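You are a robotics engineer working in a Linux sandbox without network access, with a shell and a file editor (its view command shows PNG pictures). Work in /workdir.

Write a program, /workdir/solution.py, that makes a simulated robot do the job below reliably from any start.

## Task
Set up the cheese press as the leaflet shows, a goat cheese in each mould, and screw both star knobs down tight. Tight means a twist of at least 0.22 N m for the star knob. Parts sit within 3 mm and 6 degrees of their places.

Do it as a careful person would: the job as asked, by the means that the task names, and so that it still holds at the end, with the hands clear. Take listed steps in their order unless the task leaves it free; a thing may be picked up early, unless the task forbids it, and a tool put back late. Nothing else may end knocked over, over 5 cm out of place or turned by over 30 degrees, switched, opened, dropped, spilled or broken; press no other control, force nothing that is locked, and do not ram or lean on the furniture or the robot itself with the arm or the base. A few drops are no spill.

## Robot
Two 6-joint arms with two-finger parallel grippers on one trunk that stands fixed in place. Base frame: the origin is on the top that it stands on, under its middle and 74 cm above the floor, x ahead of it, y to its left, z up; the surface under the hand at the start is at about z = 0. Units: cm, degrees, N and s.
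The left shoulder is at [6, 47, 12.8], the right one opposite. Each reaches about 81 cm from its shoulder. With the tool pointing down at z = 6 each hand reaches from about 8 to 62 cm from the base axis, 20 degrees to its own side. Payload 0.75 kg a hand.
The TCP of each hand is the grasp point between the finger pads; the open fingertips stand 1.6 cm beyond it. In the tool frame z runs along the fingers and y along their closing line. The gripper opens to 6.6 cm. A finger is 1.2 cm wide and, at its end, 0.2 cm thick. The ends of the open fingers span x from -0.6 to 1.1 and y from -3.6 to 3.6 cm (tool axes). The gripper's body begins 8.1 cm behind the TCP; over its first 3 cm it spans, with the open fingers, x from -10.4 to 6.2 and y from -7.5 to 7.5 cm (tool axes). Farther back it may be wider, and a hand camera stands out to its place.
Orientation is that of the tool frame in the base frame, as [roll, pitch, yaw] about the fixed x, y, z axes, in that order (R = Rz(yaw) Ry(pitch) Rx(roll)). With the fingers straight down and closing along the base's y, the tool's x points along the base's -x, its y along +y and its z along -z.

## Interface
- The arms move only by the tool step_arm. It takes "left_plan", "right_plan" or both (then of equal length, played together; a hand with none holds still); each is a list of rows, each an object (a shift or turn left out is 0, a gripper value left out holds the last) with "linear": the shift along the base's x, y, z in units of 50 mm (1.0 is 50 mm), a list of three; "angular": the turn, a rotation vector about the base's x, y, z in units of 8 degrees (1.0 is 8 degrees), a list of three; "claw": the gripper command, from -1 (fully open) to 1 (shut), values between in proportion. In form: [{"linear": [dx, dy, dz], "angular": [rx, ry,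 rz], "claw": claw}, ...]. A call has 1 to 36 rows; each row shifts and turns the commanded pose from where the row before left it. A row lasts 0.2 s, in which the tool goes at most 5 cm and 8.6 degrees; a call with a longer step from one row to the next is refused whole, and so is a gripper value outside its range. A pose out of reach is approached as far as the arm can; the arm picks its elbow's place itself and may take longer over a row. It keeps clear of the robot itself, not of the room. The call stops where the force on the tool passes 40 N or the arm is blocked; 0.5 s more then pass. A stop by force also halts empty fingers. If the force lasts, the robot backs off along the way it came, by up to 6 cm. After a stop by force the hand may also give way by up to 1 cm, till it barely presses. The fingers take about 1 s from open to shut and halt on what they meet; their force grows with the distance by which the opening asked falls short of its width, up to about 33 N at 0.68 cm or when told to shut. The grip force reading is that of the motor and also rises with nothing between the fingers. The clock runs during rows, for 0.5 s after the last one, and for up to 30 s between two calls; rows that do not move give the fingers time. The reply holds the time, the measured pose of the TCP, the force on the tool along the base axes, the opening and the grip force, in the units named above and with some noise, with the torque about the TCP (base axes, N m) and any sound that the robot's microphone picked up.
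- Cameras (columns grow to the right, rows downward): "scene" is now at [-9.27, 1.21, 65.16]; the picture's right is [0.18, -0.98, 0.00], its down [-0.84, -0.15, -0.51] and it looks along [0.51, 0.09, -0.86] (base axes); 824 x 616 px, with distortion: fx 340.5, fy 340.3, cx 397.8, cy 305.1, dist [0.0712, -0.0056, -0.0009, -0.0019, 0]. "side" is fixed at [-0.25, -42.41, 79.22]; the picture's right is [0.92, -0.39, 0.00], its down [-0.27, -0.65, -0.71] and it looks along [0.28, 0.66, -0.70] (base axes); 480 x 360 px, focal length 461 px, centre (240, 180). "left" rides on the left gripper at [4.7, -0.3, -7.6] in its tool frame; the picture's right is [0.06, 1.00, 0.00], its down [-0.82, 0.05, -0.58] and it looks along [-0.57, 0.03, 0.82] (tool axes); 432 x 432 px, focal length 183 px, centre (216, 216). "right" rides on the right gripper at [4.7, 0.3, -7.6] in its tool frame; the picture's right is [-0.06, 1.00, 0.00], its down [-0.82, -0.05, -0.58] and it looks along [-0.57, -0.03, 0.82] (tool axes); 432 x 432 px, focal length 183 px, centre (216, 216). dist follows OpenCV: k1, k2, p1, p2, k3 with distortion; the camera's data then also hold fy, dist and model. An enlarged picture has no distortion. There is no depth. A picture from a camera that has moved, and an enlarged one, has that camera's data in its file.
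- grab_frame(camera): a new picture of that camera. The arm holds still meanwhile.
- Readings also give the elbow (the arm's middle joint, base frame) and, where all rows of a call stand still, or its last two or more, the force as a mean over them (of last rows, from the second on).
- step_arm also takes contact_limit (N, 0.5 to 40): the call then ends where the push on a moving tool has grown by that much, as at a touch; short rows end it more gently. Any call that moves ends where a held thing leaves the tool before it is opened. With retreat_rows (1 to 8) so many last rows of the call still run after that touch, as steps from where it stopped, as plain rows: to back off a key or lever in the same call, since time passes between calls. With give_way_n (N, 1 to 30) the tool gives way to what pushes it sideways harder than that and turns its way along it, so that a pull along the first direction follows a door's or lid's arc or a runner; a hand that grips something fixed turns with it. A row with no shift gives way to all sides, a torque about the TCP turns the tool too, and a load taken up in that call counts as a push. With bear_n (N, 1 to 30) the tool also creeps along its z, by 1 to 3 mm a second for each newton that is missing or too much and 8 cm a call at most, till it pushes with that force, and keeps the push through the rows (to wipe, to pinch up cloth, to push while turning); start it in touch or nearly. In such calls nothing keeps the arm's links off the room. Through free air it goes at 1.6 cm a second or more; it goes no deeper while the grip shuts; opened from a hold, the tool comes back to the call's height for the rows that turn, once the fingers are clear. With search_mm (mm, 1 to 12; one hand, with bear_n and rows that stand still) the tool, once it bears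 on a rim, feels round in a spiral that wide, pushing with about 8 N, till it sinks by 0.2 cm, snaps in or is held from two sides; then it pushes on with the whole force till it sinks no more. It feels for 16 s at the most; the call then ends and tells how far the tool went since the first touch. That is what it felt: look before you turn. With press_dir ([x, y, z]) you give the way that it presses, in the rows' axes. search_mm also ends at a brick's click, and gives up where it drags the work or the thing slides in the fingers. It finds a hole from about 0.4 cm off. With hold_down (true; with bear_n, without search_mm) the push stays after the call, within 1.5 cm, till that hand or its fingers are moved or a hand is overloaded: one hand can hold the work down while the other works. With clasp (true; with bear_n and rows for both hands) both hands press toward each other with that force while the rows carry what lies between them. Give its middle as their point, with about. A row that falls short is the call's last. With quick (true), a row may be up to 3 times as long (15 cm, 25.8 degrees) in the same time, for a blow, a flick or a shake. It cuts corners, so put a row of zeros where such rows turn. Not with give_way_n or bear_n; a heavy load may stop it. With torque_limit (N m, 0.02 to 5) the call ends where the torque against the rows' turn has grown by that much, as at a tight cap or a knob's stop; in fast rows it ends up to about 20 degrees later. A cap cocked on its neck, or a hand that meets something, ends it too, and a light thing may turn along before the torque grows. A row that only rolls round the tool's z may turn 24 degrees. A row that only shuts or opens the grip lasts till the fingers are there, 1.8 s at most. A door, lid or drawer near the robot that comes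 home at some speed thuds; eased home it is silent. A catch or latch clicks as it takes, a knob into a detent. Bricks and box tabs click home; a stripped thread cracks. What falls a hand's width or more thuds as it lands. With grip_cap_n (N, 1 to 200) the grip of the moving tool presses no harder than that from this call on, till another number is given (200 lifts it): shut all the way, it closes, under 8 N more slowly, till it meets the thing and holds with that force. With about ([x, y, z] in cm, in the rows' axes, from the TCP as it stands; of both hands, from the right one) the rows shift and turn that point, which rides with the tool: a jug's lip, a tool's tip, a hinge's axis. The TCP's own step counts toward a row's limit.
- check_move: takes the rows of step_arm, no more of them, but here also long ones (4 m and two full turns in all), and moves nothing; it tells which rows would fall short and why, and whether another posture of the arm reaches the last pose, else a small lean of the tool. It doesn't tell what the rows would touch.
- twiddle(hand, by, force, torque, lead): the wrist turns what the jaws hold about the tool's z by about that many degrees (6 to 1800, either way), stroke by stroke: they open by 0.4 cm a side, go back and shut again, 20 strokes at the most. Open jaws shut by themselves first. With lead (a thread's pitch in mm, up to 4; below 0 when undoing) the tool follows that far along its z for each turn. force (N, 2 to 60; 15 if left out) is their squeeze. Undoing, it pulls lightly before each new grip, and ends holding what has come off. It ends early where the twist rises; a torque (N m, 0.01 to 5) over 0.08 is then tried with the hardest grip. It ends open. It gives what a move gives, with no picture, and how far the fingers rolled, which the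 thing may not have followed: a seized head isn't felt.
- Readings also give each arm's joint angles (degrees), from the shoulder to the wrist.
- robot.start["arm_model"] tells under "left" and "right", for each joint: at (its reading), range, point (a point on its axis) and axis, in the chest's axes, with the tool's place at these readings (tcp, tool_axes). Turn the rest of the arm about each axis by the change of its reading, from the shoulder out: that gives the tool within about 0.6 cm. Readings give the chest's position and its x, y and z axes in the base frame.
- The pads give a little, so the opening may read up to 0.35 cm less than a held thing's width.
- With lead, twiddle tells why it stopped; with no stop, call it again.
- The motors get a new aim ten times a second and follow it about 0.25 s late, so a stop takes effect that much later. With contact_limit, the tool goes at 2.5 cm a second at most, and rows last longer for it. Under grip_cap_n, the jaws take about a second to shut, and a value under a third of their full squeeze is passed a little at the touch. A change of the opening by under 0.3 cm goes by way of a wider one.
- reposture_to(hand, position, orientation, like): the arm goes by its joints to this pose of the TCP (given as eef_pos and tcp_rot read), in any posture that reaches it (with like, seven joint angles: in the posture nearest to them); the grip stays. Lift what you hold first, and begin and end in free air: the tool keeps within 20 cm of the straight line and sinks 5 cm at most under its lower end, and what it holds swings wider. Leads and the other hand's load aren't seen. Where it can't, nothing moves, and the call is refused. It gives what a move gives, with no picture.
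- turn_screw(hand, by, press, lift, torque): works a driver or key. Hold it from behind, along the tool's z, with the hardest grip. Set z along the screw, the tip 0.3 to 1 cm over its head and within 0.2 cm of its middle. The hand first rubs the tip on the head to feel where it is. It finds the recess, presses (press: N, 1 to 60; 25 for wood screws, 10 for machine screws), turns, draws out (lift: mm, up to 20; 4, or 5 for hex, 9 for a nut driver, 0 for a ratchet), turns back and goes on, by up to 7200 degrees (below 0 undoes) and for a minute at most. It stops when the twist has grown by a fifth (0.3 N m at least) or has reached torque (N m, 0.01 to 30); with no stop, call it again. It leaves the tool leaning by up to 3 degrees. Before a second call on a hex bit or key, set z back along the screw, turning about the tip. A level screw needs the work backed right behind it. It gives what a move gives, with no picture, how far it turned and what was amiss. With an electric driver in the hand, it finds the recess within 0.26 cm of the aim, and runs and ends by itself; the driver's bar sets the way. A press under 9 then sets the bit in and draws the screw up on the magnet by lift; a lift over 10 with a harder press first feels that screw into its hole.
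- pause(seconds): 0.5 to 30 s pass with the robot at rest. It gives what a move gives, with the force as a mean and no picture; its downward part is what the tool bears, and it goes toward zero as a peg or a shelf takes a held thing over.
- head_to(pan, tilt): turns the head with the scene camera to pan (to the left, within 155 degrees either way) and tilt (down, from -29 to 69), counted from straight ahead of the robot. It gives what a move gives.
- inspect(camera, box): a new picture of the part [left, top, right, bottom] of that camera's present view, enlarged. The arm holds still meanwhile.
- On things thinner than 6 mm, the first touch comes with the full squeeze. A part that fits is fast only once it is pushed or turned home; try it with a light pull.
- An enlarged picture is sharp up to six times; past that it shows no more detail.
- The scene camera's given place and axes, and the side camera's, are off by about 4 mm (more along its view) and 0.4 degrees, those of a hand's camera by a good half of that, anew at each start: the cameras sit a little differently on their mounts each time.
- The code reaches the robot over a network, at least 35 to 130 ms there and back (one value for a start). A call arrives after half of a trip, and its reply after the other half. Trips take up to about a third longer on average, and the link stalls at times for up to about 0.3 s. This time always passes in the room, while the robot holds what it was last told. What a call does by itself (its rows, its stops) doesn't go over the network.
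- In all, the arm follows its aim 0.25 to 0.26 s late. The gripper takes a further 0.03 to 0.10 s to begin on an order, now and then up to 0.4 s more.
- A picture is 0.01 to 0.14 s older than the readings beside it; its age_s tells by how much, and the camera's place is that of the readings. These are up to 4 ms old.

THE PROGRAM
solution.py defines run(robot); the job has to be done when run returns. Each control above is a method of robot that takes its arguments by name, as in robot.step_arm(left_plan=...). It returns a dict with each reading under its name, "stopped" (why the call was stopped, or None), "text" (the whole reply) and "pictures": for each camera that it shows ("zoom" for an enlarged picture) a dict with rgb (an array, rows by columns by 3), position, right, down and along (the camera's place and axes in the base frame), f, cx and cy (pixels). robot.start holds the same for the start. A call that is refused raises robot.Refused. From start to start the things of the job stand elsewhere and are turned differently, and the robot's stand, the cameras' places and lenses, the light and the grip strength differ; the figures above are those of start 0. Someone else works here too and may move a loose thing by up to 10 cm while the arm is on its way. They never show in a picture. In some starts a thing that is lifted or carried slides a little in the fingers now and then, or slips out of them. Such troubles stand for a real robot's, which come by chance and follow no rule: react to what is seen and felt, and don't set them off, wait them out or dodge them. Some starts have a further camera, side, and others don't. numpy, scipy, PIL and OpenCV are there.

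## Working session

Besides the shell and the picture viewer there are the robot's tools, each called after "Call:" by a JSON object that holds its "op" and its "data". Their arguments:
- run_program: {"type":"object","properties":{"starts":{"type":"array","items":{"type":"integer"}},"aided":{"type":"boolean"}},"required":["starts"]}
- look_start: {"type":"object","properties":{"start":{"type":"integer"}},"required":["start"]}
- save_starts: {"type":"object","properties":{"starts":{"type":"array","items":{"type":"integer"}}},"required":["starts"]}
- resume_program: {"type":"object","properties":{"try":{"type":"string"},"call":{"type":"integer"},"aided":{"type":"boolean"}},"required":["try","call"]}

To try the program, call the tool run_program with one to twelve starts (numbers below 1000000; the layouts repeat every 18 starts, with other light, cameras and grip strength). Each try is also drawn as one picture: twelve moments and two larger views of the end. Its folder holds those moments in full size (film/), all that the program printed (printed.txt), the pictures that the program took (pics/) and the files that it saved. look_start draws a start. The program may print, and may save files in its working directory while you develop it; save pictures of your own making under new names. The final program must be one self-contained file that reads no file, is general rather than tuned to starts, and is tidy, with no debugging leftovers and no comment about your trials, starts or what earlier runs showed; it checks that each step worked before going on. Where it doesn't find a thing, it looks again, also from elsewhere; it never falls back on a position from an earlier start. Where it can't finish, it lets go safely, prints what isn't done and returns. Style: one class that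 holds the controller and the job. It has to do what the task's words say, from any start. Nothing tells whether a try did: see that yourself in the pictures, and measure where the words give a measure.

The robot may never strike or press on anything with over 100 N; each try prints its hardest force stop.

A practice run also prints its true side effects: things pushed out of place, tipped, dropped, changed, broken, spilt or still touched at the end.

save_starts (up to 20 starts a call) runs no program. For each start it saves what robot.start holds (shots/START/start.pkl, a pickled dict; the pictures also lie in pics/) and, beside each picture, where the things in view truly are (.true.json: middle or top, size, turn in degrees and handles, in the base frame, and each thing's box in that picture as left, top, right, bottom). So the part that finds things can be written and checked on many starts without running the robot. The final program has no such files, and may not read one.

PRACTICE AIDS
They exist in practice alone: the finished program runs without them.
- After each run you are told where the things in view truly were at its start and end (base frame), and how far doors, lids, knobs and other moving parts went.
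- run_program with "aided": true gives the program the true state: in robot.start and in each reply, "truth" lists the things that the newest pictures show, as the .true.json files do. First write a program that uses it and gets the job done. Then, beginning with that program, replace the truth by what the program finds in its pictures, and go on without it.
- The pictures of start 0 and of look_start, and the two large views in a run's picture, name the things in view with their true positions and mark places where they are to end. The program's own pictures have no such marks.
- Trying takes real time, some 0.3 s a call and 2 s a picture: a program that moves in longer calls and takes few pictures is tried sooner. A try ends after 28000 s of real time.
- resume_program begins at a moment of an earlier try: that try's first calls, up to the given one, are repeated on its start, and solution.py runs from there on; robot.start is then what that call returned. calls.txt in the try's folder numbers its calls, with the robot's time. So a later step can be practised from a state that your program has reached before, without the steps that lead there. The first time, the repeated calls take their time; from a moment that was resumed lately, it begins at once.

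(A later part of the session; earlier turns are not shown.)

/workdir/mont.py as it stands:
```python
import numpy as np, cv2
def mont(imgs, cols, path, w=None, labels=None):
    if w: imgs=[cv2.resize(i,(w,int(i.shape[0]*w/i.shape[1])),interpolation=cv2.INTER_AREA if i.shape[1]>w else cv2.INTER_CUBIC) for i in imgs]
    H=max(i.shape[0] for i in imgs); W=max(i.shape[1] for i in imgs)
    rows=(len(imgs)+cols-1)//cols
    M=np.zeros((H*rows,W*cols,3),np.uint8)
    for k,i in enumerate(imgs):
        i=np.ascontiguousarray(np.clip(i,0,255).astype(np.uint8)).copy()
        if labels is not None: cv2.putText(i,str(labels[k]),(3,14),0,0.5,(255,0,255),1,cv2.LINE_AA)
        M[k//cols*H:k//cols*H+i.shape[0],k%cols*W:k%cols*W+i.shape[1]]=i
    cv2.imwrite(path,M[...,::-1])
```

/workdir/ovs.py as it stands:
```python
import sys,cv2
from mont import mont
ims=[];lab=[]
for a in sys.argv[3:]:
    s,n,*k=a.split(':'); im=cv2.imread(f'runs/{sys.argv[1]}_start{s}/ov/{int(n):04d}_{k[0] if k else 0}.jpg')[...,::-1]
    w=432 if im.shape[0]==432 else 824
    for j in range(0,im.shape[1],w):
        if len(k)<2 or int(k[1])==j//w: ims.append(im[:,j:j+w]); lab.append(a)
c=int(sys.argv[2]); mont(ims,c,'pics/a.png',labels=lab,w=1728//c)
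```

```bash
cd /workdir && grep -v -E "steer|lower|via|Trouble| press |in hand" runs/024_start81/log.txt | cut -c1-165 | awk '$1>=36' | head -110
```

```text
  36   47 DROP plate [28.11  7.69  3.48]
  38   50 MISHAP the plate has slipped out of the fingers
  44   61    gone knob [32.06 17.81  0.  ] 0.49
  44   61    stray plate 0.99 [30.93  6.98  2.57] [ 0.   -0.11  0.99]
  44   61    stray knob 0.73 [14.48  6.56  2.01] [ 0.95 -0.05  0.3 ]
  44   61 survey {} bas(21.0,5.3):0.72 bar(47.3,-0.2):0.92 boa(27.7,36.2):0.80 mou(9.1,15.7):0.94 mou(36.3,25.6):0.81 mou(27.4,26.0):0.82 che(27.7,36.2):0.97 che(35.
  45   88 ======== checkpoint plate
  48   94 mount left [0.1  0.19 0.01 0.   0.   0.  ] 0.87
  49   94    look left [ 0.43 -0.58 -0.16 -0.03 -2.09 -2.15] [0.86] kno:1.00 fol:0.92 fol:0.95 che:1.00 che:1.00 che:0.95 mou:0.90 mou:0.66 mou:0.99 boa:1.00 bar:1.0
  52  100    look left [ 0.2   0.16 -0.07  0.18 -0.02  0.15] [0.9] col:0.86 col:1.00 col:0.84 spr:0.94 spr:0.98 bar:1.00 bas:0.53
  52  100    stray plate 0.99 [30.82  6.99  2.76] [ 0.01 -0.11  0.99]
  56  110    look left [ 0.02  0.01 -0.    0.03 -0.09 -0.02] [0.91] [ 0.03  0.    0.01  0.11 -0.48  0.  ] *pla:0.94 col:0.97 col:1.00 col:0.93 col:0.89 spr:0.98 spr:
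  56  110   examine plate False free 0.94 dz 1.27 tilt 6.7 seated 0.42 [-0.01 -0.17]
  57  112 ======== checkpoint plate
  57  112 plan plate stray left cost 2.9 [30.84  7.16] yaw -92 [ 0.  0. -1.] 
  60  116    look left [ 0.09  0.03 -0.03 -0.01  0.04  0.03] [0.8] [ 0.07 -0.02 -0.04  0.06 -0.04  0.  ] *pla:0.95 col:0.92 col:0.81 spr:0.92 bar:1.00 bas:0.85
  63  117    look left [ 0.03 -0.03  0.   -0.08 -0.05  0.04] [0.8] [ 0.01 -0.    0.03  0.12  0.   -0.05] *pla:0.91 col:0.89 col:0.84 spr:1.00 bas:0.76
  73  127   gripped plate 6.14 19.6
  78  131    look left [ 0.01  0.09 -0.06  0.15  0.14 -0.13] [0.83] mou:0.49 bas:1.00
  79  131    look left [-0.    0.02 -0.    0.03  0.03 -0.02] [0.86] mou:0.58 bas:1.00
  81  131    head [-0.08 -0.08 -0.06 -0.11 -0.01  0.26] 0.96 84
  86  135    head [0.01 0.   0.03 0.01 0.02 0.12] 1.0 79
 101  146   BLOCKED plate (0, 0, 0) z 0.1 left 0.44
 105  149    look left [ 0.12  0.02 -0.02  0.02 -0.07 -0.14] [0.84] col:1.00 mou:0.56 bas:0.92
 107  149    head [-0.13 -0.04 -0.06 -0.03 -0.01  0.12] 0.95 81
 110  151    head [ 0.02  0.04 -0.03  0.04  0.04  0.02] 0.99 75
 117  156   sunk plate (0, 0, 0) z 0.1 left -0.05
 121  159    look left [-0.05 -0.   -0.   -0.08 -0.16  0.16] [0.91] [ 0.    0.01 -0.04 -0.03 -0.23  0.15] *pla:0.97 col:1.00 mou:0.64 bas:0.95
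 121  159   examine plate True free 0.97 dz -0.04 tilt 0.2 seated 0.98 [-0.03  0.03]
 122  161 ======== checkpoint mould
 122  161 plan mould loose left cost 0.4 [36.25 25.59] yaw -30 [ 0.17  0.   -0.98] 
 125  166    look left [-0.01 -0.06  0.07  0.12 -0.28  0.03] [0.85] [0.03 0.03 0.   0.   0.   0.  ] *mou:0.99 kno:0.81 spr:0.91 fol:0.95 che:0.98 mou:0.94 boa:0.95 b
 128  168    look left [ 0.01 -0.01  0.03  0.07  0.02  0.13] [0.86] [-0.   -0.02  0.    0.    0.    0.  ] *mou:0.84 kno:0.73 spr:0.90 fol:1.00 che:0.96 mou:0.81 boa:
 140  179   gripped mould 5.04 12.1
 145  184    look left [-0.05 -0.05 -0.08  0.29 -0.11  0.06] [0.86] pla:0.98 col:0.86 col:0.95 bas:0.95
 150  187    look left [ 0.02 -0.01 -0.02  0.02 -0.08 -0.05] [0.92] pla:0.90 col:0.86 col:0.97 bas:0.92
 157  192   sunk mould (0, 0, 0) z 0.1 left -0.12
 161  195    look left [-0.01 -0.02 -0.05  0.07  0.11 -0.09] [0.91] [ 0.03  0.05 -0.02  0.19  0.39  0.  ] *mou:0.78 pla:0.96 col:0.84 col:0.97 bar:0.98 bas:0.86
 161  195   examine mould True free 0.78 dz -0.02 tilt 0.4 seated 0.77 [-0.06  0.03]
 162  197 ======== checkpoint mould
 162  197 plan mould loose left cost 0.0 [ 9.06 15.65] yaw -90 [ 0.  0. -1.] 
 165  202    look left [-0.08 -0.09  0.01  0.27  0.28  0.26] [0.37, 0.37] [-0.77  0.23  0.    0.    0.    0.  ] *mou:0.00 pla:0.64 mou:0.72 bas:0.91
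 165  202 MISHAP the mould is not where it was
 170  215    gone mould [ 9.06 15.65  0.  ] 0.01
 170  215    stray mould 0.78 [28.04 25.8   2.18] [0.06 0.99 0.13]
 170  215 survey {} bas(20.9,5.3):0.85 bar(47.3,-0.2):0.93 boa(27.6,36.2):0.75 mou(27.3,26.0):0.79 che(27.7,36.2):0.96 che(35.7,36.3):1.00 che(19.7,36.0):0.96 fol(29
 171  227 ======== checkpoint mould
 174  232    look left [ 0.05 -0.02  0.02 -0.3  -0.1   0.  ] [0.73] pla:0.97 col:0.93 col:0.95 col:0.90 spr:0.83 spr:0.79 che:0.94 che:0.97 mou:0.95 mou:0.55 boa:1.0
 174  232    stray mould 0.93 [34.79 36.45  2.81] [ 0.07  0.04 -1.  ]
 178  242    look left [-0.01 -0.06 -0.03  0.17  0.06  0.03] [0.86] [ 0.75 -0.54 -0.83 -3.81  6.55  0.1 ] *mou:0.27 kno:0.85 fol:1.00 fol:0.86 che:0.97 che:0.92 mou:
 178  242 MISHAP the mould is not where it was expected
 183  250    stray mould 0.79 [26.25 24.54  3.83] [-0.67 -0.2   0.72]
 183  250 survey {} bas(20.9,5.3):0.86 bar(47.2,-0.2):0.92 boa(27.6,36.2):0.78 mou(27.3,26.0):0.79 che(27.7,36.2):0.96 che(35.6,36.3):0.98 che(19.7,36.0):0.96 fol(29
 184  261 ======== checkpoint mould
 187  267    look left [-0.    0.08 -0.   -0.19 -0.02  0.  ] [0.81] pla:0.96 col:1.00 col:0.98 spr:1.00 che:0.97 che:1.00 mou:0.96 mou:0.71 boa:1.00 bar:0.95 bas:0.8
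 187  267    stray mould 0.85 [34.06 37.4   3.42] [-0.83  0.41  0.38]
 191  277    look left [-0.   -0.05 -0.04 -0.   -0.05 -0.  ] [0.86] [ 0.56 -0.28 -1.53 -0.5  17.54 -4.74] *mou:0.17 kno:0.80 fol:0.95 fol:0.82 che:0.98 che:0.95 mou:
 191  277 MISHAP the mould is not where it was expected
 196  285    stray mould 0.75 [27.39 25.81  3.46] [ 0.37 -0.84 -0.39]
 196  285 survey {} bas(20.9,5.3):0.86 bar(47.2,-0.2):0.92 boa(27.6,36.1):0.77 mou(27.3,26.0):0.77 che(27.6,36.2):0.96 che(35.6,36.3):0.98 che(19.6,36.0):0.96 fol(29
 197  300 ======== checkpoint mould
 200  306    look left [-0.01  0.03 -0.03 -0.11  0.09  0.  ] [0.79] pla:0.97 col:0.94 col:0.94 spr:0.92 spr:0.92 che:0.98 che:0.97 mou:0.98 mou:0.80 boa:0.97 bar:0.9
 200  306    stray mould 0.91 [34.78 36.49  2.79] [-0.    0.01 -1.  ]
 204  317    look left [ 0.01 -0.03  0.    0.19  0.01  0.05] [0.85] [ 0.54 -0.66 -0.79 -1.9   1.18  0.12] *mou:0.25 kno:0.83 fol:1.00 fol:0.92 che:0.96 che:0.91 mou:
 204  317 MISHAP the mould is not where it was expected
 209  326    stray mould 0.8 [27.55 25.85  2.7 ] [0.1  0.99 0.03]
 209  326 survey {} bas(20.9,5.3):0.84 bar(47.2,-0.2):0.92 boa(27.6,36.1):0.78 mou(27.3,26.0):0.80 che(27.6,36.2):0.97 che(35.6,36.3):1.00 che(19.6,36.0):0.96 fol(29
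 210  340 ======== checkpoint mould
 213  346    look left [ 0.02  0.05 -0.03 -0.15  0.11  0.11] [0.77] pla:0.97 col:0.96 col:0.86 spr:0.91 spr:0.83 che:0.94 che:1.00 mou:0.96 mou:0.73 boa:1.00 bar:0.8
 213  346    stray mould 0.89 [34.46 36.34  3.06] [ 0.08  0.05 -1.  ]
 217  357    look left [-0.01 -0.05  0.02  0.21  0.03  0.01] [0.85] [ 0.56 -0.38 -0.09 -8.35 -0.65  0.05] *mou:0.36 kno:0.85 fol:1.00 fol:0.82 che:0.99 che:0.90 mou:
 217  357 MISHAP the mould is not where it was expected
 222  365    stray mould 0.75 [28.32 25.24  3.09] [ 0.94  0.25 -0.25]
 222  365 survey {} bas(20.9,5.3):0.85 bar(47.2,-0.2):0.92 boa(27.6,36.1):0.75 mou(27.3,26.0):0.78 che(27.6,36.2):0.97 che(35.6,36.3):1.00 che(19.6,36.0):0.96 fol(29
 223  382 ======== checkpoint mould
 226  387    look left [-0.07 -0.02 -0.03  0.12 -0.01  0.07] [0.79] pla:0.71 kno:0.79 spr:0.79 spr:0.89 che:1.00 che:0.96 mou:0.89 boa:0.90 bar:0.91 bas:0.98
 226  387    stray mould 0.79 [21.98 13.3   3.81] [-0.1  -0.7   0.71]
 230  401    look left [-0.01  0.01  0.   -0.17 -0.01 -0.16] [0.86] [-0.27  0.06  0.07 17.44  7.8   6.89] *mou:0.34 pla:0.99 col:0.92 spr:0.85 mou:0.95 mou:0.85 bar:
 230  401 MISHAP the mould is not where it was expected
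 235  412    stray mould 0.76 [27.58 25.86  3.5 ] [ 0.32 -0.87 -0.36]
 235  412 survey {} bas(20.9,5.3):0.85 bar(47.2,-0.2):0.92 boa(27.6,36.1):0.72 mou(27.3,26.0):0.78 che(27.6,36.2):0.97 che(35.6,36.3):0.97 che(19.6,36.0):0.96 fol(29
 236  427 ======== checkpoint mould
 239  433    look left [-0.    0.   -0.03 -0.14  0.06  0.08] [0.78] pla:0.97 col:1.00 col:0.94 spr:0.80 spr:0.83 che:0.98 che:0.97 mou:0.97 mou:0.88 boa:1.00 bar:0.8
 239  433    stray mould 0.96 [34.73 36.48  2.77] [-0.01  0.   -1.  ]
 243  443    look left [-0.03 -0.05  0.01  0.12  0.07 -0.02] [0.84] [ 0.47 -0.68 -0.74 -1.13 -0.79  0.02] *mou:0.19 kno:0.85 fol:1.00 fol:0.87 che:0.95 che:0.91 mou:
 243  443 MISHAP the mould is not where it was expected
 248  451    stray mould 0.77 [27.52 25.53  3.45] [ 0.08 -0.89 -0.45]
 248  451 survey {} bas(20.9,5.3):0.83 bar(47.2,-0.2):0.93 boa(27.6,36.1):0.78 mou(27.3,26.0):0.79 che(27.6,36.2):0.96 che(35.6,36.3):0.98 che(19.6,36.0):0.96 fol(29
 249  465 ======== checkpoint mould
 252  471    look left [-0.03  0.02 -0.   -0.12 -0.05  0.03] [0.81] pla:0.97 col:0.90 col:0.87 spr:0.89 spr:0.85 che:0.99 che:0.99 mou:0.96 mou:0.81 boa:1.00 bar:0.8
 252  471    stray mould 0.87 [34.72 36.45  2.83] [-0.  0. -1.]
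 256  481    look left [-0.01 -0.05  0.01  0.11  0.06  0.01] [0.87] [ 0.54 -0.65 -0.71 -2.68  2.48 -0.07] *mou:0.37 kno:0.85 fol:0.90 fol:0.91 che:0.97 che:0.91 mou:
 256  481 MISHAP the mould is not where it was expected
 261  489    stray mould 0.79 [27.52 25.68  3.19] [ 0.11 -0.9  -0.42]
 261  489 survey {} bas(20.9,5.3):0.83 bar(47.2,-0.2):0.92 boa(27.5,36.1):0.75 mou(27.3,26.0):0.82 che(27.6,36.2):0.97 che(35.6,36.3):0.98 che(19.6,36.0):0.96 fol(29
 262  504 ======== checkpoint mould
 265  510    look left [-0.03  0.04 -0.03 -0.12 -0.    0.08] [0.81] pla:0.96 col:0.96 col:0.89 spr:0.84 spr:0.83 che:0.96 che:1.00 mou:0.95 mou:0.75 boa:0.97 bar:0.8
 265  510    stray mould 0.96 [34.78 37.63  3.31] [-0.65  0.68  0.35]
 269  520    look left [-0.04 -0.01  0.02  0.07 -0.   -0.03] [0.87] [ 0.36 -0.45 -1.26 11.27 -2.16 -9.81] *mou:0.18 kno:0.73 fol:0.99 fol:0.93 che:0.99 che:0.91 mou:
 269  520 MISHAP the mould is not where it was expected
 274  529    stray mould 0.71 [27.35 25.47  3.64] [0.96 0.11 0.27]
 274  529 survey {} bas(20.9,5.3):0.82 bar(47.2,-0.2):0.93 boa(27.5,36.1):0.75 mou(27.3,26.0):0.78 che(27.6,36.2):0.97 che(35.6,36.3):0.98 che(19.6,36.0):0.96 fol(29
 275  542 ======== checkpoint mould
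 278  548    look left [ 0.    0.03 -0.   -0.14  0.07  0.04] [0.83] pla:0.97 col:0.96 col:0.83 spr:1.00 spr:0.88 che:0.99 che:1.00 mou:0.99 mou:0.78 boa:1.00 bar:1.0
 278  548    stray mould 0.93 [34.74 37.61  3.42] [-0.65  0.67  0.36]
 282  558    look left [-0.01 -0.03 -0.02  0.07 -0.01  0.01] [0.88] [ 0.35 -0.49 -1.4  -0.13 13.77 -2.95] *mou:0.16 kno:0.87 fol:0.99 fol:0.78 che:0.97 che:0.89 mou:
 282  558 MISHAP the mould is not where it was expected
 287  566    stray mould 0.75 [28.03 25.46  2.87] [-0.96 -0.26  0.13]
 287  566 survey {} bas(20.8,5.3):0.84 bar(47.1,-0.2):0.93 boa(27.5,36.1):0.72 mou(27.2,26.0):0.81 che(27.6,36.2):0.96 che(35.6,36.3):0.98 che(19.6,36.0):0.96 fol(29
 288  584 ======== checkpoint mould
```

```bash
cd /workdir && python3 ovs.py 024 2 78:309:1 81:170:1 && cp pics/a.png pics/b.png && python3 ovs.py 024 4 78:321 78:339 81:178 81:230
```

```text
(no output)
```

View /workdir/pics/b.png

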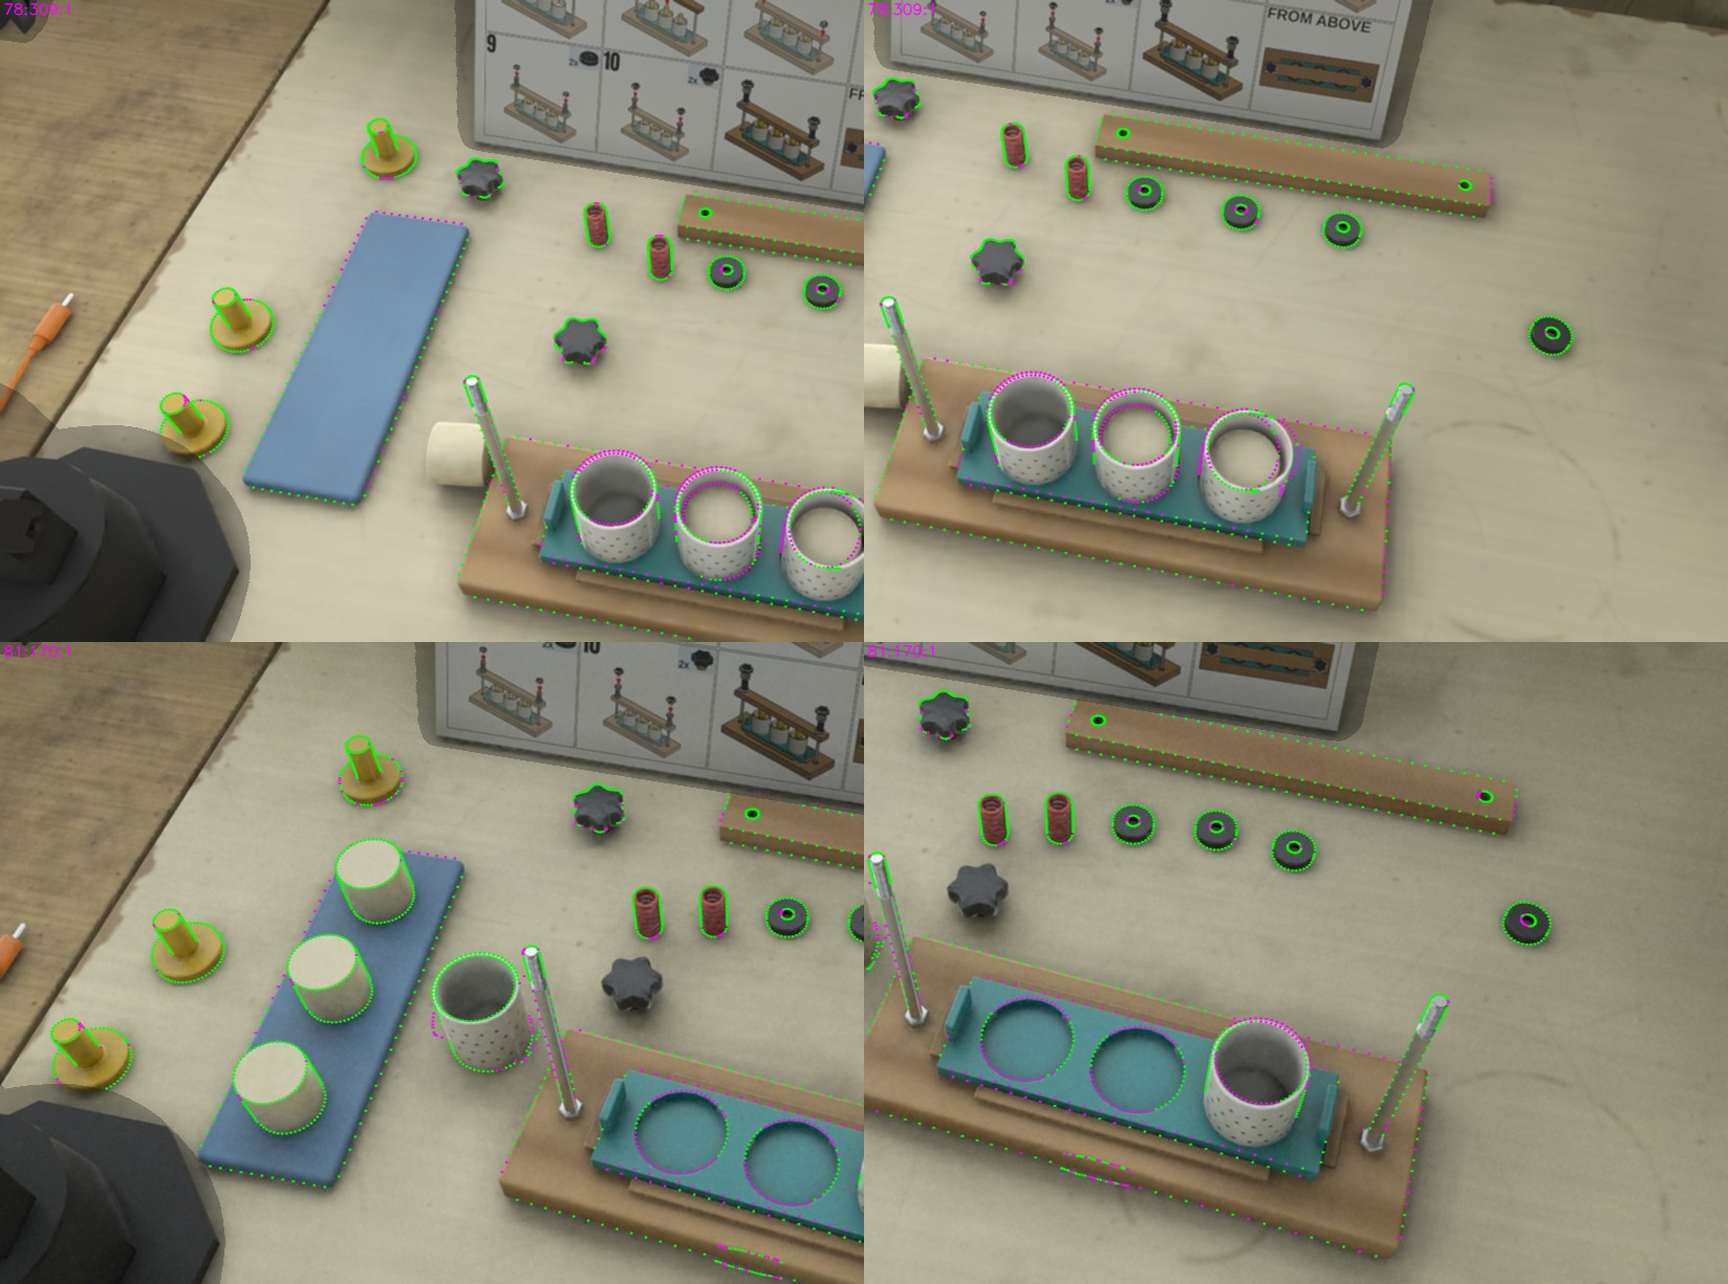

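View /workdir/pics/a.png

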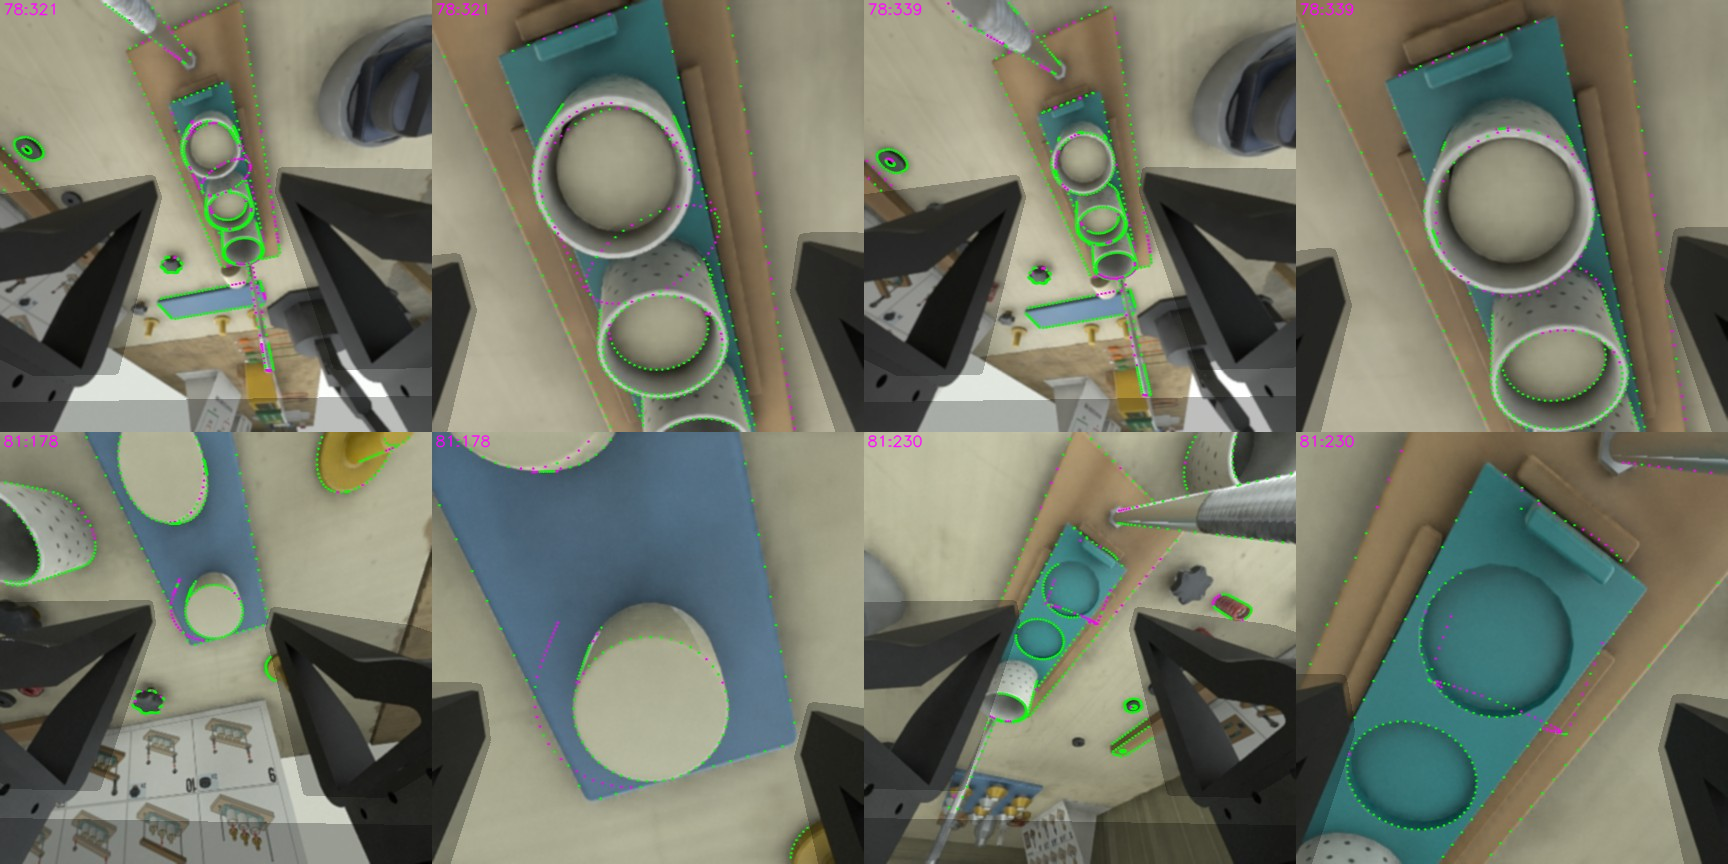

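```bash
cd /workdir && nproc; sed -n 30,60p src/z_dev.py; for f in runs/01[5-9]_start*/log.txt runs/02*_start*/log.txt; do n=$(grep -c "  stray " $f); [ $n -gt 0 ] && echo "$(echo $f | cut -d/ -f2): $(grep '  stray ' $f | head -7 | awk '{printf "%s:%s:%s ", $1,$4,$5}')"; done; grep -l find_stray t*.py
```

```text
2
                print('     <%d %s: %s>' % (self.n, name, ' | '.join(l for l in r['text'].split('\n') if not l.startswith(('left_', 'right_', 'chest', 'head', 'clock', 'left j', 'right j')))))
            if r.get('truth'):
                self.truth = r['truth']
            return r
        return call


def _log(self, *a):
    print('%4d %4.0f' % (self.robot.n, self.robot.last['clock']), *a, flush=True)


def _draw(self, views, parts):
    os.makedirs('ov', exist_ok=True)
    ims = []
    for view in views:
        im = np.clip((view.rgb / 255) ** 0.8 * 255, 0, 255).astype(np.uint8)
        im[view.free == 0] = im[view.free == 0] * 0.75
        for p in parts:
            l = outline(view, p, parts)
            if len(l.P):
                off, cl = nearest_edges(view, p.kind, l, 2)
                for (u, v), o, c in zip(l.uv, off, cl):
                    cv2.circle(im, (int(u * 16), int(v * 16)), 10, (0, 255, 0) if c > 0 and abs(o) < .9 else (255, 0, 255), -1, cv2.LINE_AA, 4)
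        ims.append(im)
    k = 0
    while os.path.exists('ov/%04d_%d.jpg' % (self.robot.n, k)):
        k += 1
    cv2.imwrite('ov/%04d_%d.jpg' % (self.robot.n, k), np.hstack(ims)[..., ::-1], [1, 90])
    pickle.dump(dict(views=[dict(T=v.T, f=v.f, centre=v.centre) for v in views], parts=[(p.kind, p.T, p.state) for p in parts], clock=self.robot.last['clock'], truth=self.robot.truth,
                     arms=[dict(vars(a)) for a in self.arms]), open('ov/%04d_%d.pkl' % (self.robot.n, k), 'wb'))

018_start21: 10:knob:0.79 
018_start22: 967:knob:0.93 971:knob:0.82 985:knob:0.95 995:knob:0.97 999:knob:0.85 1013:knob:1.0 1027:knob:0.93 
018_start24: 939:knob:0.75 943:knob:0.6 947:knob:0.84 957:knob:0.75 961:knob:0.93 971:knob:0.8 975:knob:0.59 
018_start25: 54:plate:0.15 60:plate:0.95 74:plate:0.96 88:plate:0.96 102:plate:0.96 116:plate:0.96 130:plate:0.96 
018_start26: 280:cheese:0.98 284:cheese:0.96 
018_start27: 959:knob:0.87 963:knob:0.93 1143:knob:0.82 1147:knob:0.89 1157:knob:0.84 1161:knob:0.87 1171:knob:0.84 
018_start29: 49:plate:0.99 53:plate:0.98 67:plate:0.99 81:plate:0.98 95:plate:0.98 109:plate:0.99 123:plate:0.99 
018_start32: 1105:knob:0.82 1109:knob:0.88 1123:knob:0.77 1132:knob:0.94 1136:knob:0.95 1145:knob:0.95 1149:knob:0.92 
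019_start21: 10:knob:0.79 
020_start28: 63:knob:0.76 67:knob:0.84 97:knob:0.76 
021_start40: 1099:spring:0.94 1103:spring:0.93 
022_start60: 49:bar:0.75 57:bar:0.93 71:bar:0.72 75:bar:0.71 93:bar:0.67 97:bar:0.81 110:bar:0.71 
022_start61: 41:collar:0.72 41:spring:0.87 41:knob:0.78 
022_start62: 44:bar:0.92 52:bar:0.99 
022_start63: 43:knob:0.83 47:knob:0.84 
022_start66: 42:knob:0.86 46:knob:0.82 58:knob:0.89 62:knob:0.83 76:knob:0.85 80:knob:0.84 89:knob:0.89 
022_start69: 45:plate:1.0 53:plate:0.99 137:mould:0.99 141:mould:0.98 
023_start60: 58:bar:0.99 
024_start72: 161:mould:0.6 165:mould:0.6 
024_start75: 10:knob:0.81 
024_start78: 309:cheese:0.84 317:cheese:0.71 331:cheese:0.82 335:cheese:0.9 349:cheese:0.87 353:cheese:0.77 370:cheese:0.78 
024_start81: 44:plate:0.99 44:knob:0.73 52:plate:0.99 170:mould:0.78 174:mould:0.93 183:mould:0.79 187:mould:0.85 
024_start82: 705:bar:0.54 709:bar:0.45 715:bar:0.78 
t33.py
t34.py
t38.py
t44.py
```

```bash
cd /workdir && cat t38.py | head -40; grep -v -E "steer|lower|via|Trouble|in hand" runs/024_start72/log.txt | cut -c1-175 | awk '$1>=153 && $1<=185'; grep -v -E "steer|lower|via|Trouble" runs/024_start82/log.txt | cut -c1-175 | awk '$1>=520 && $1<=735'
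```

```text
from t32 import *
vs,ps,o=load('015_start0',178)
m=[p for p in ps if p.kind=='mould' and p.state=='set'][0]; ps=[p for p in ps if p is not m]
fx=[new_part('turret',pose((6,y,0))) for y in (47,-47)]+[new_part('trunk',pose())]
hide_sheet(vs,find_leaflet(vs))
for v in vs:
    cover(v,clouds_of(fx)); read_colours(v,ps)
    print(project(v,middle_of(m)),[(c,feet_at(v,c,'mould',ps)) for c in clues(v,'mould',ps)])
for more in ((),[m.T]):
    part,merit=find_stray(vs,'mould',ps,more); print(part.T[:3,3],part.T[:3,2],merit,part.score)
mont([np.uint8(np.dstack([colour_map(v,n)*255 for n in('grey','cream','table')])) for v in vs],2,'pics/b.png',w=824)
 153  163 ======== checkpoint mould
 153  163 plan mould loose left cost 0.0 [11.24 29.21] yaw -90 [ 0.  0. -1.] 
 156  169    look left [ 0.05  0.23 -0.1   0.39 -0.19  0.17] [0.53] [ 0.21 -0.11  0.    0.    0.    0.  ] *mou:0.01 che:0.88 mou:0.61 mou:0.65 boa:1.00 pla:0.87 bas:0.84
 156  169 MISHAP the mould is not where it was
 161  181    press [-0.1  -0.    0.    0.    0.    0.18] [-0.    0.01 -0.    0.   -0.01 -0.  ] 0.98 0.7
 161  181    gone mould [11.24 29.21  0.  ] 0.0
 161  181    stray mould 0.6 [12.53 11.52  3.66] [-0.92 -0.09 -0.38]
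 161  181 survey {'mould': 1} bas(20.1,5.6):0.70 bar(46.7,4.6):1.00 boa(31.1,36.5):0.71 che(31.1,36.5):0.99 che(39.2,36.3):1.00 che(23.1,36.8):0.99 fol(20.6,46.2):0.89 fol(39.
 162  194 ======== checkpoint mould
 165  201    look left [-0.11 -0.1  -0.03  0.12 -0.17  0.07] [0.83] kno:0.93 spr:0.77 mou:0.88 mou:0.81 bar:1.00 pla:0.92 bas:0.74
 165  201    stray mould 0.6 [20.   20.19  2.36] [-0.12  0.98 -0.18]
 172  216 ======== checkpoint mould
 172  216 plan mould loose left cost 0.0 [ 1.47 26.88] yaw -105 [ 0.  0. -1.] 
 176  227    look left [ 0.04  0.23 -0.18  0.2  -0.19  0.15] [0.86] [-0.03  0.13  0.    0.    0.    0.  ] *mou:0.92 bas:0.91
 179  228    look left [-0.15  0.05 -0.03  0.19 -0.26 -0.19] [0.61] [-0.13  0.07  0.    0.    0.    0.  ] *mou:0.76 mou:0.21
 523  547    press [ 0.   -0.02  0.    0.    0.    0.01] [-0.   -0.   -0.    0.01 -0.    0.  ] 0.9 0.77
 523  547    head [ 0.03 -0.05 -0.02  0.04  0.18  0.02] 0.67 129
 540  559     in hand [ 0.02  0.01  0.03 -0.14 -0.56  0.02] 0.93 103
 540  559   sunk bar (0, 0, 0) z 6.8 left -0.06
 546  562     in hand [-0.04 -0.   -0.01  0.09 -1.69  0.27] 0.81 100
 546  562   BLOCKED bar (0, 0, 0) z 4.4 left 0.49
 556  569     in hand [-0.01  0.    0.01 -0.01  0.04  0.05] 0.82 101
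 556  569   BLOCKED bar (0, 0, 0) z 4.1 left 0.70
 569  578     in hand [-0.25 -0.01  0.03  0.04  0.46  0.05] 0.84 105
 569  578   BLOCKED bar (0, 0.12, 0) z 4.0 left 0.81
 584  589     in hand [ 0.04  0.01  0.   -0.12  0.18 -0.08] 0.75 105
 584  589   BLOCKED bar (0, -0.12, 0) z 4.0 left 0.79
 594  595     in hand [ 0.11  0.   -0.03 -0.29  0.43 -0.11] 0.88 105
 594  595   BLOCKED bar (0.12, 0, 0) z 4.0 left 0.84
 603  601     in hand [ 0.03  0.   -0.   -0.16  0.36 -0.15] 0.82 104
 603  601   BLOCKED bar (-0.12, 0, 0) z 4.0 left 0.73
 613  608     in hand [-0.    0.   -0.02  0.08  0.23  0.27] 0.81 104
 613  608   BLOCKED bar (0, 0, 0.4) z 4.0 left 0.82
 626  617     in hand [-0.06 -0.    0.   -0.41  0.82 -0.68] 0.74 108
 626  617   BLOCKED bar (0, 0, -0.4) z 4.0 left 0.81
 642  628     in hand [-0.03 -0.   -0.01  0.3   0.36  0.61] 0.84 106
 642  628   BLOCKED bar (0.15, 0.15, 0) z 4.0 left 0.78
 657  638     in hand [-0.16  0.    0.04  0.2  -0.01  0.08] 0.72 105
 657  638   BLOCKED bar (-0.15, -0.15, 0) z 4.0 left 0.95
 672  649     in hand [ 0.08 -0.   -0.03  0.01  0.6   0.24] 0.81 107
 672  649   BLOCKED bar (0.15, -0.15, 0) z 4.1 left 0.55
 683  656     in hand [ 0.12  0.   -0.03 -0.34  0.67 -0.2 ] 0.93 108
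 683  656   BLOCKED bar (-0.15, 0.15, 0) z 3.9 left 0.96
 683  656 MISHAP the bar did not go into its place
 685  660 lay aside bar [ 0. 22.] ['0.1', '0.1', '0.0', '0.0', '0.0', '0.1', '0.0', '0.0', '0.2', '0.0']
 687  667     in hand [-0.03 -0.    0.03 -0.14 -0.07 -0.09] 0.79 84
 687  667    look left [-0.06  0.1  -0.   -0.17 -0.1  -0.29] [0.51] pla:0.55 fol:0.51 mou:0.51 mou:0.53 bas:0.49
 689  668     in hand [-0.04 -0.    0.01 -0.06  0.04  0.04] 0.82 84
 689  668    look left [ 0.05  0.02 -0.01 -0.05 -0.07 -0.07] [0.47] pla:0.53 fol:0.52 mou:0.48 mou:0.45 bas:0.58
 697  674     in hand [-0.15  0.01  0.1   0.05  0.16 -0.02] 0.97 108
 697  674   sunk bar (0, 0, 0) z 0.0 left 0.08
 701  676    look left [-0.09  0.03 -0.02 -0.03  0.04 -0.01] [0.51] [ 0.3  -0.49 -0.4   0.42 -0.38 -0.06] *bar:0.99 fol:0.67 pla:0.36 fol:0.50 mou:0.51 mou:0.49 bas:0.62
 701  676   examine bar False free 0.99 dz -0.40 tilt 0.6 seated 0.75 [-0.04 -0.14]
 705  688    press [0.06 0.31 0.   0.   0.   0.06] [ 0.   -0.    0.    0.01  0.01 -0.  ] 0.96 0.77
 705  688    gone bar [ 0.43 21.2   0.  ] 0.34
 705  688    stray bar 0.54 [30.84 49.83  6.27] [0.24 0.37 0.9 ]
 705  688 survey {'bar': 1} bas(19.8,4.0):0.77 boa(29.1,35.6):0.74 spr(41.2,18.4):0.90 spr(42.8,13.6):0.93 kno(35.3,14.9):0.88 kno(45.2,27.0):0.87 col(42.1,-3.3):1.00 col(34.4
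 706  711 ======== checkpoint bar
 709  719    look left [0.11 0.   0.08 0.14 0.07 0.01] [0.8] fol:0.65 pla:0.62 kno:0.88 fol:0.70 fol:0.53 mou:0.93 mou:0.77 mou:0.98 bas:0.86
 709  719    stray bar 0.45 [20.24  3.76 11.95] [0.   0.04 1.  ]
 715  732    stray bar 0.78 [-0.13 21.58  2.39] [-0.07  0.07  1.  ]
 720  772    look left [-0.04  0.05 -0.04  0.02  0.14  0.13] [0.13, 0.0] [ 0.49 -0.15 -1.61  1.63  6.87  1.6 ] *bar:0.85 fol:0.00 mou:0.06
 720  772   examine bar False free 0.85 dz 0.00 tilt 3.8 seated 0.80 [-0. -0.]
 721  774 ======== checkpoint bar
 721  774 plan bar loose left cost 0.5 [ 0.41 21.38] yaw -60 [ 0.14  0.   -0.99] 
 724  778    look left [-0.1   0.15  0.3  -0.04  0.6  -0.06] [0.56] [-0.31  0.48  0.    0.    0.   -0.22] *bar:0.95 fol:0.47 pla:0.30 fol:0.43 fol:0.53 mou:0.49 mou:0.62 bas:0
 727  780    look left [-0.07  0.05  0.03  0.    0.05 -0.03] [0.61] [ 0.02 -0.03  0.    0.    0.    0.05] *bar:0.95 pla:0.58 kno:0.00 mou:0.81 mou:0.58 mou:0.30 bas:0.79
```

```bash
cd /workdir && for f in runs/018_start*/log.txt runs/021_start*/log.txt runs/024_start*/log.txt; do grep -E "BLOCKED (bar|collar|spring)" $f | awk -v f=$(echo $f | cut -d/ -f2) '{s=s sprintf(" %s:%.1f",$4,$(NF-2)+$NF)} END{if(s)print f,s}'; done; awk '$1>=540 && $1<=585' runs/024_start82/log.txt | cut -c1-150; grep -E "BLOCKED|sunk bar|head" runs/024_start82/log.txt | awk '$1>730 && $1<800' | cut -c1-120
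```

```text
018_start21  spring:1.2
018_start22  collar:3.1
018_start23  bar:7.3
018_start24  collar:3.2
018_start26  bar:4.8 bar:4.8 bar:4.8
018_start28  bar:0.7
018_start32  collar:2.6 collar:2.9 collar:2.3 collar:5.9 collar:5.9
021_start40  collar:3.0 collar:6.0 collar:6.1 collar:6.0 collar:6.0 collar:3.1 collar:5.4 collar:5.9 collar:5.7 collar:5.8
021_start41  bar:7.2 bar:4.8 bar:4.8
021_start42  collar:3.0 collar:6.0 collar:6.0
021_start44  bar:4.8 bar:4.7 bar:4.7 collar:3.0
021_start45  bar:7.1 bar:0.9 collar:3.1
021_start46  bar:3.0 bar:4.7
021_start48  bar:2.8 bar:4.7
021_start49  bar:0.9
024_start72  bar:2.4
024_start73  bar:7.6
024_start82  bar:4.9 bar:4.8 bar:4.8 bar:4.8 bar:4.8 bar:4.7 bar:4.8 bar:4.8 bar:4.8 bar:5.0 bar:4.6 bar:4.9
 540  559     in hand [ 0.02  0.01  0.03 -0.14 -0.56  0.02] 0.93 103
 540  559   sunk bar (0, 0, 0) z 6.8 left -0.06
 541  560       lower 1.66 [ 0.01 -0.01 -0.07  0.14  0.03 -0.12] [0.1, 2.5, 3.5]
 542  561       lower 1.11 [ 0.03  0.06 -0.29  0.22 -0.1   0.02] [1.5, -2.8, 3.1]
 543  562       lower 0.55 [ 0.02  0.02 -0.16  0.08 -0.27 -0.02] [0.8, -0.2, 3.5]
 544  562       lower 0.00 [ 0.04  0.04  0.   -0.07  0.36  0.41] [0.4, 0.2, 5.3]
 546  562     in hand [-0.04 -0.   -0.01  0.09 -1.69  0.27] 0.81 100
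 546  562   BLOCKED bar (0, 0, 0) z 4.4 left 0.49
 548  564     steer 2 miss 0.06
 549  565       lower 0.88 [-0.02 -0.02  0.22  0.21 -0.16 -0.06] [2.3, -5.3, 0.3]
 550  566       lower 0.88 [-0.    0.04 -0.    0.19 -0.25 -0.04] [2.5, -9.7, 0.6]
 551  567       lower 0.66 [ 0.   -0.    0.01 -0.1  -0.19 -0.03] [0.0, -0.5, 1.2]
 552  568       lower 0.44 [ 0.   -0.01  0.21 -0.08 -0.09 -0.06] [-0.1, 2.7, 8.2]
 553  568       lower 0.44 [ 0.   -0.01  0.21 -0.3  -0.14 -0.03] [-0.3, -0.2, 14.5]
 556  569     in hand [-0.01  0.    0.01 -0.01  0.04  0.05] 0.82 101
 556  569   BLOCKED bar (0, 0, 0) z 4.1 left 0.70
 561  573     steer 5 miss 0.14
 562  574       lower 0.96 [-0.1  -0.02  0.24 -0.13 -0.09 -0.1 ] [-1.8, 1.3, 4.3]
 563  575       lower 0.96 [-0.1   0.01  0.12 -0.21  0.03 -0.13] [-2.8, 0.6, 5.6]
 564  576       lower 0.72 [-0.1   0.01  0.1   0.03  0.17  0.02] [-3.7, 2.3, 7.1]
 565  576       lower 0.48 [-0.09 -0.    0.31  0.    0.07 -0.05] [-5.2, 6.2, 15.2]
 566  577       lower 0.48 [-0.08 -0.    0.29 -0.41  0.07 -0.02] [-5.7, 7.5, 18.9]
 569  578     in hand [-0.25 -0.01  0.03  0.04  0.46  0.05] 0.84 105
 569  578   BLOCKED bar (0, 0.12, 0) z 4.0 left 0.81
 577  585     steer 8 miss 0.18
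 578  586       lower 0.89 [ 0.09  0.04  0.04  0.02 -0.16  0.24] [3.4, -13.7, 2.1]
 579  586       lower 0.66 [ 0.1   0.05  0.15 -0.08 -0.14  0.14] [2.5, -4.0, 5.7]
 580  587       lower 0.44 [ 0.1   0.05  0.32 -0.08 -0.13  0.04] [1.3, 0.5, 9.4]
 581  588       lower 0.44 [ 0.1   0.05  0.32 -0.2  -0.21  0.07] [1.0, 0.0, 15.2]
 584  589     in hand [ 0.04  0.01  0.   -0.12  0.18 -0.08] 0.75 105
 584  589   BLOCKED bar (0, -0.12, 0) z 4.0 left 0.79
 744  796    head [ 0.32  0.15 -0.25 -0.    0.21  0.01] 0.7 140
 747  798    head [-0.    0.08 -0.11  0.26  0.2   0.  ] 0.7 143
 756  804   sunk bar (0, 0, 0) z 6.8 left -0.12
 762  808   sunk bar (0, 0, 0) z 4.4 left -0.08
 769  812   sunk bar (0, 0, 0) z 2.0 left -0.19
 774  814   sunk bar (0, 0, 0) z 0.1 left -0.26
```

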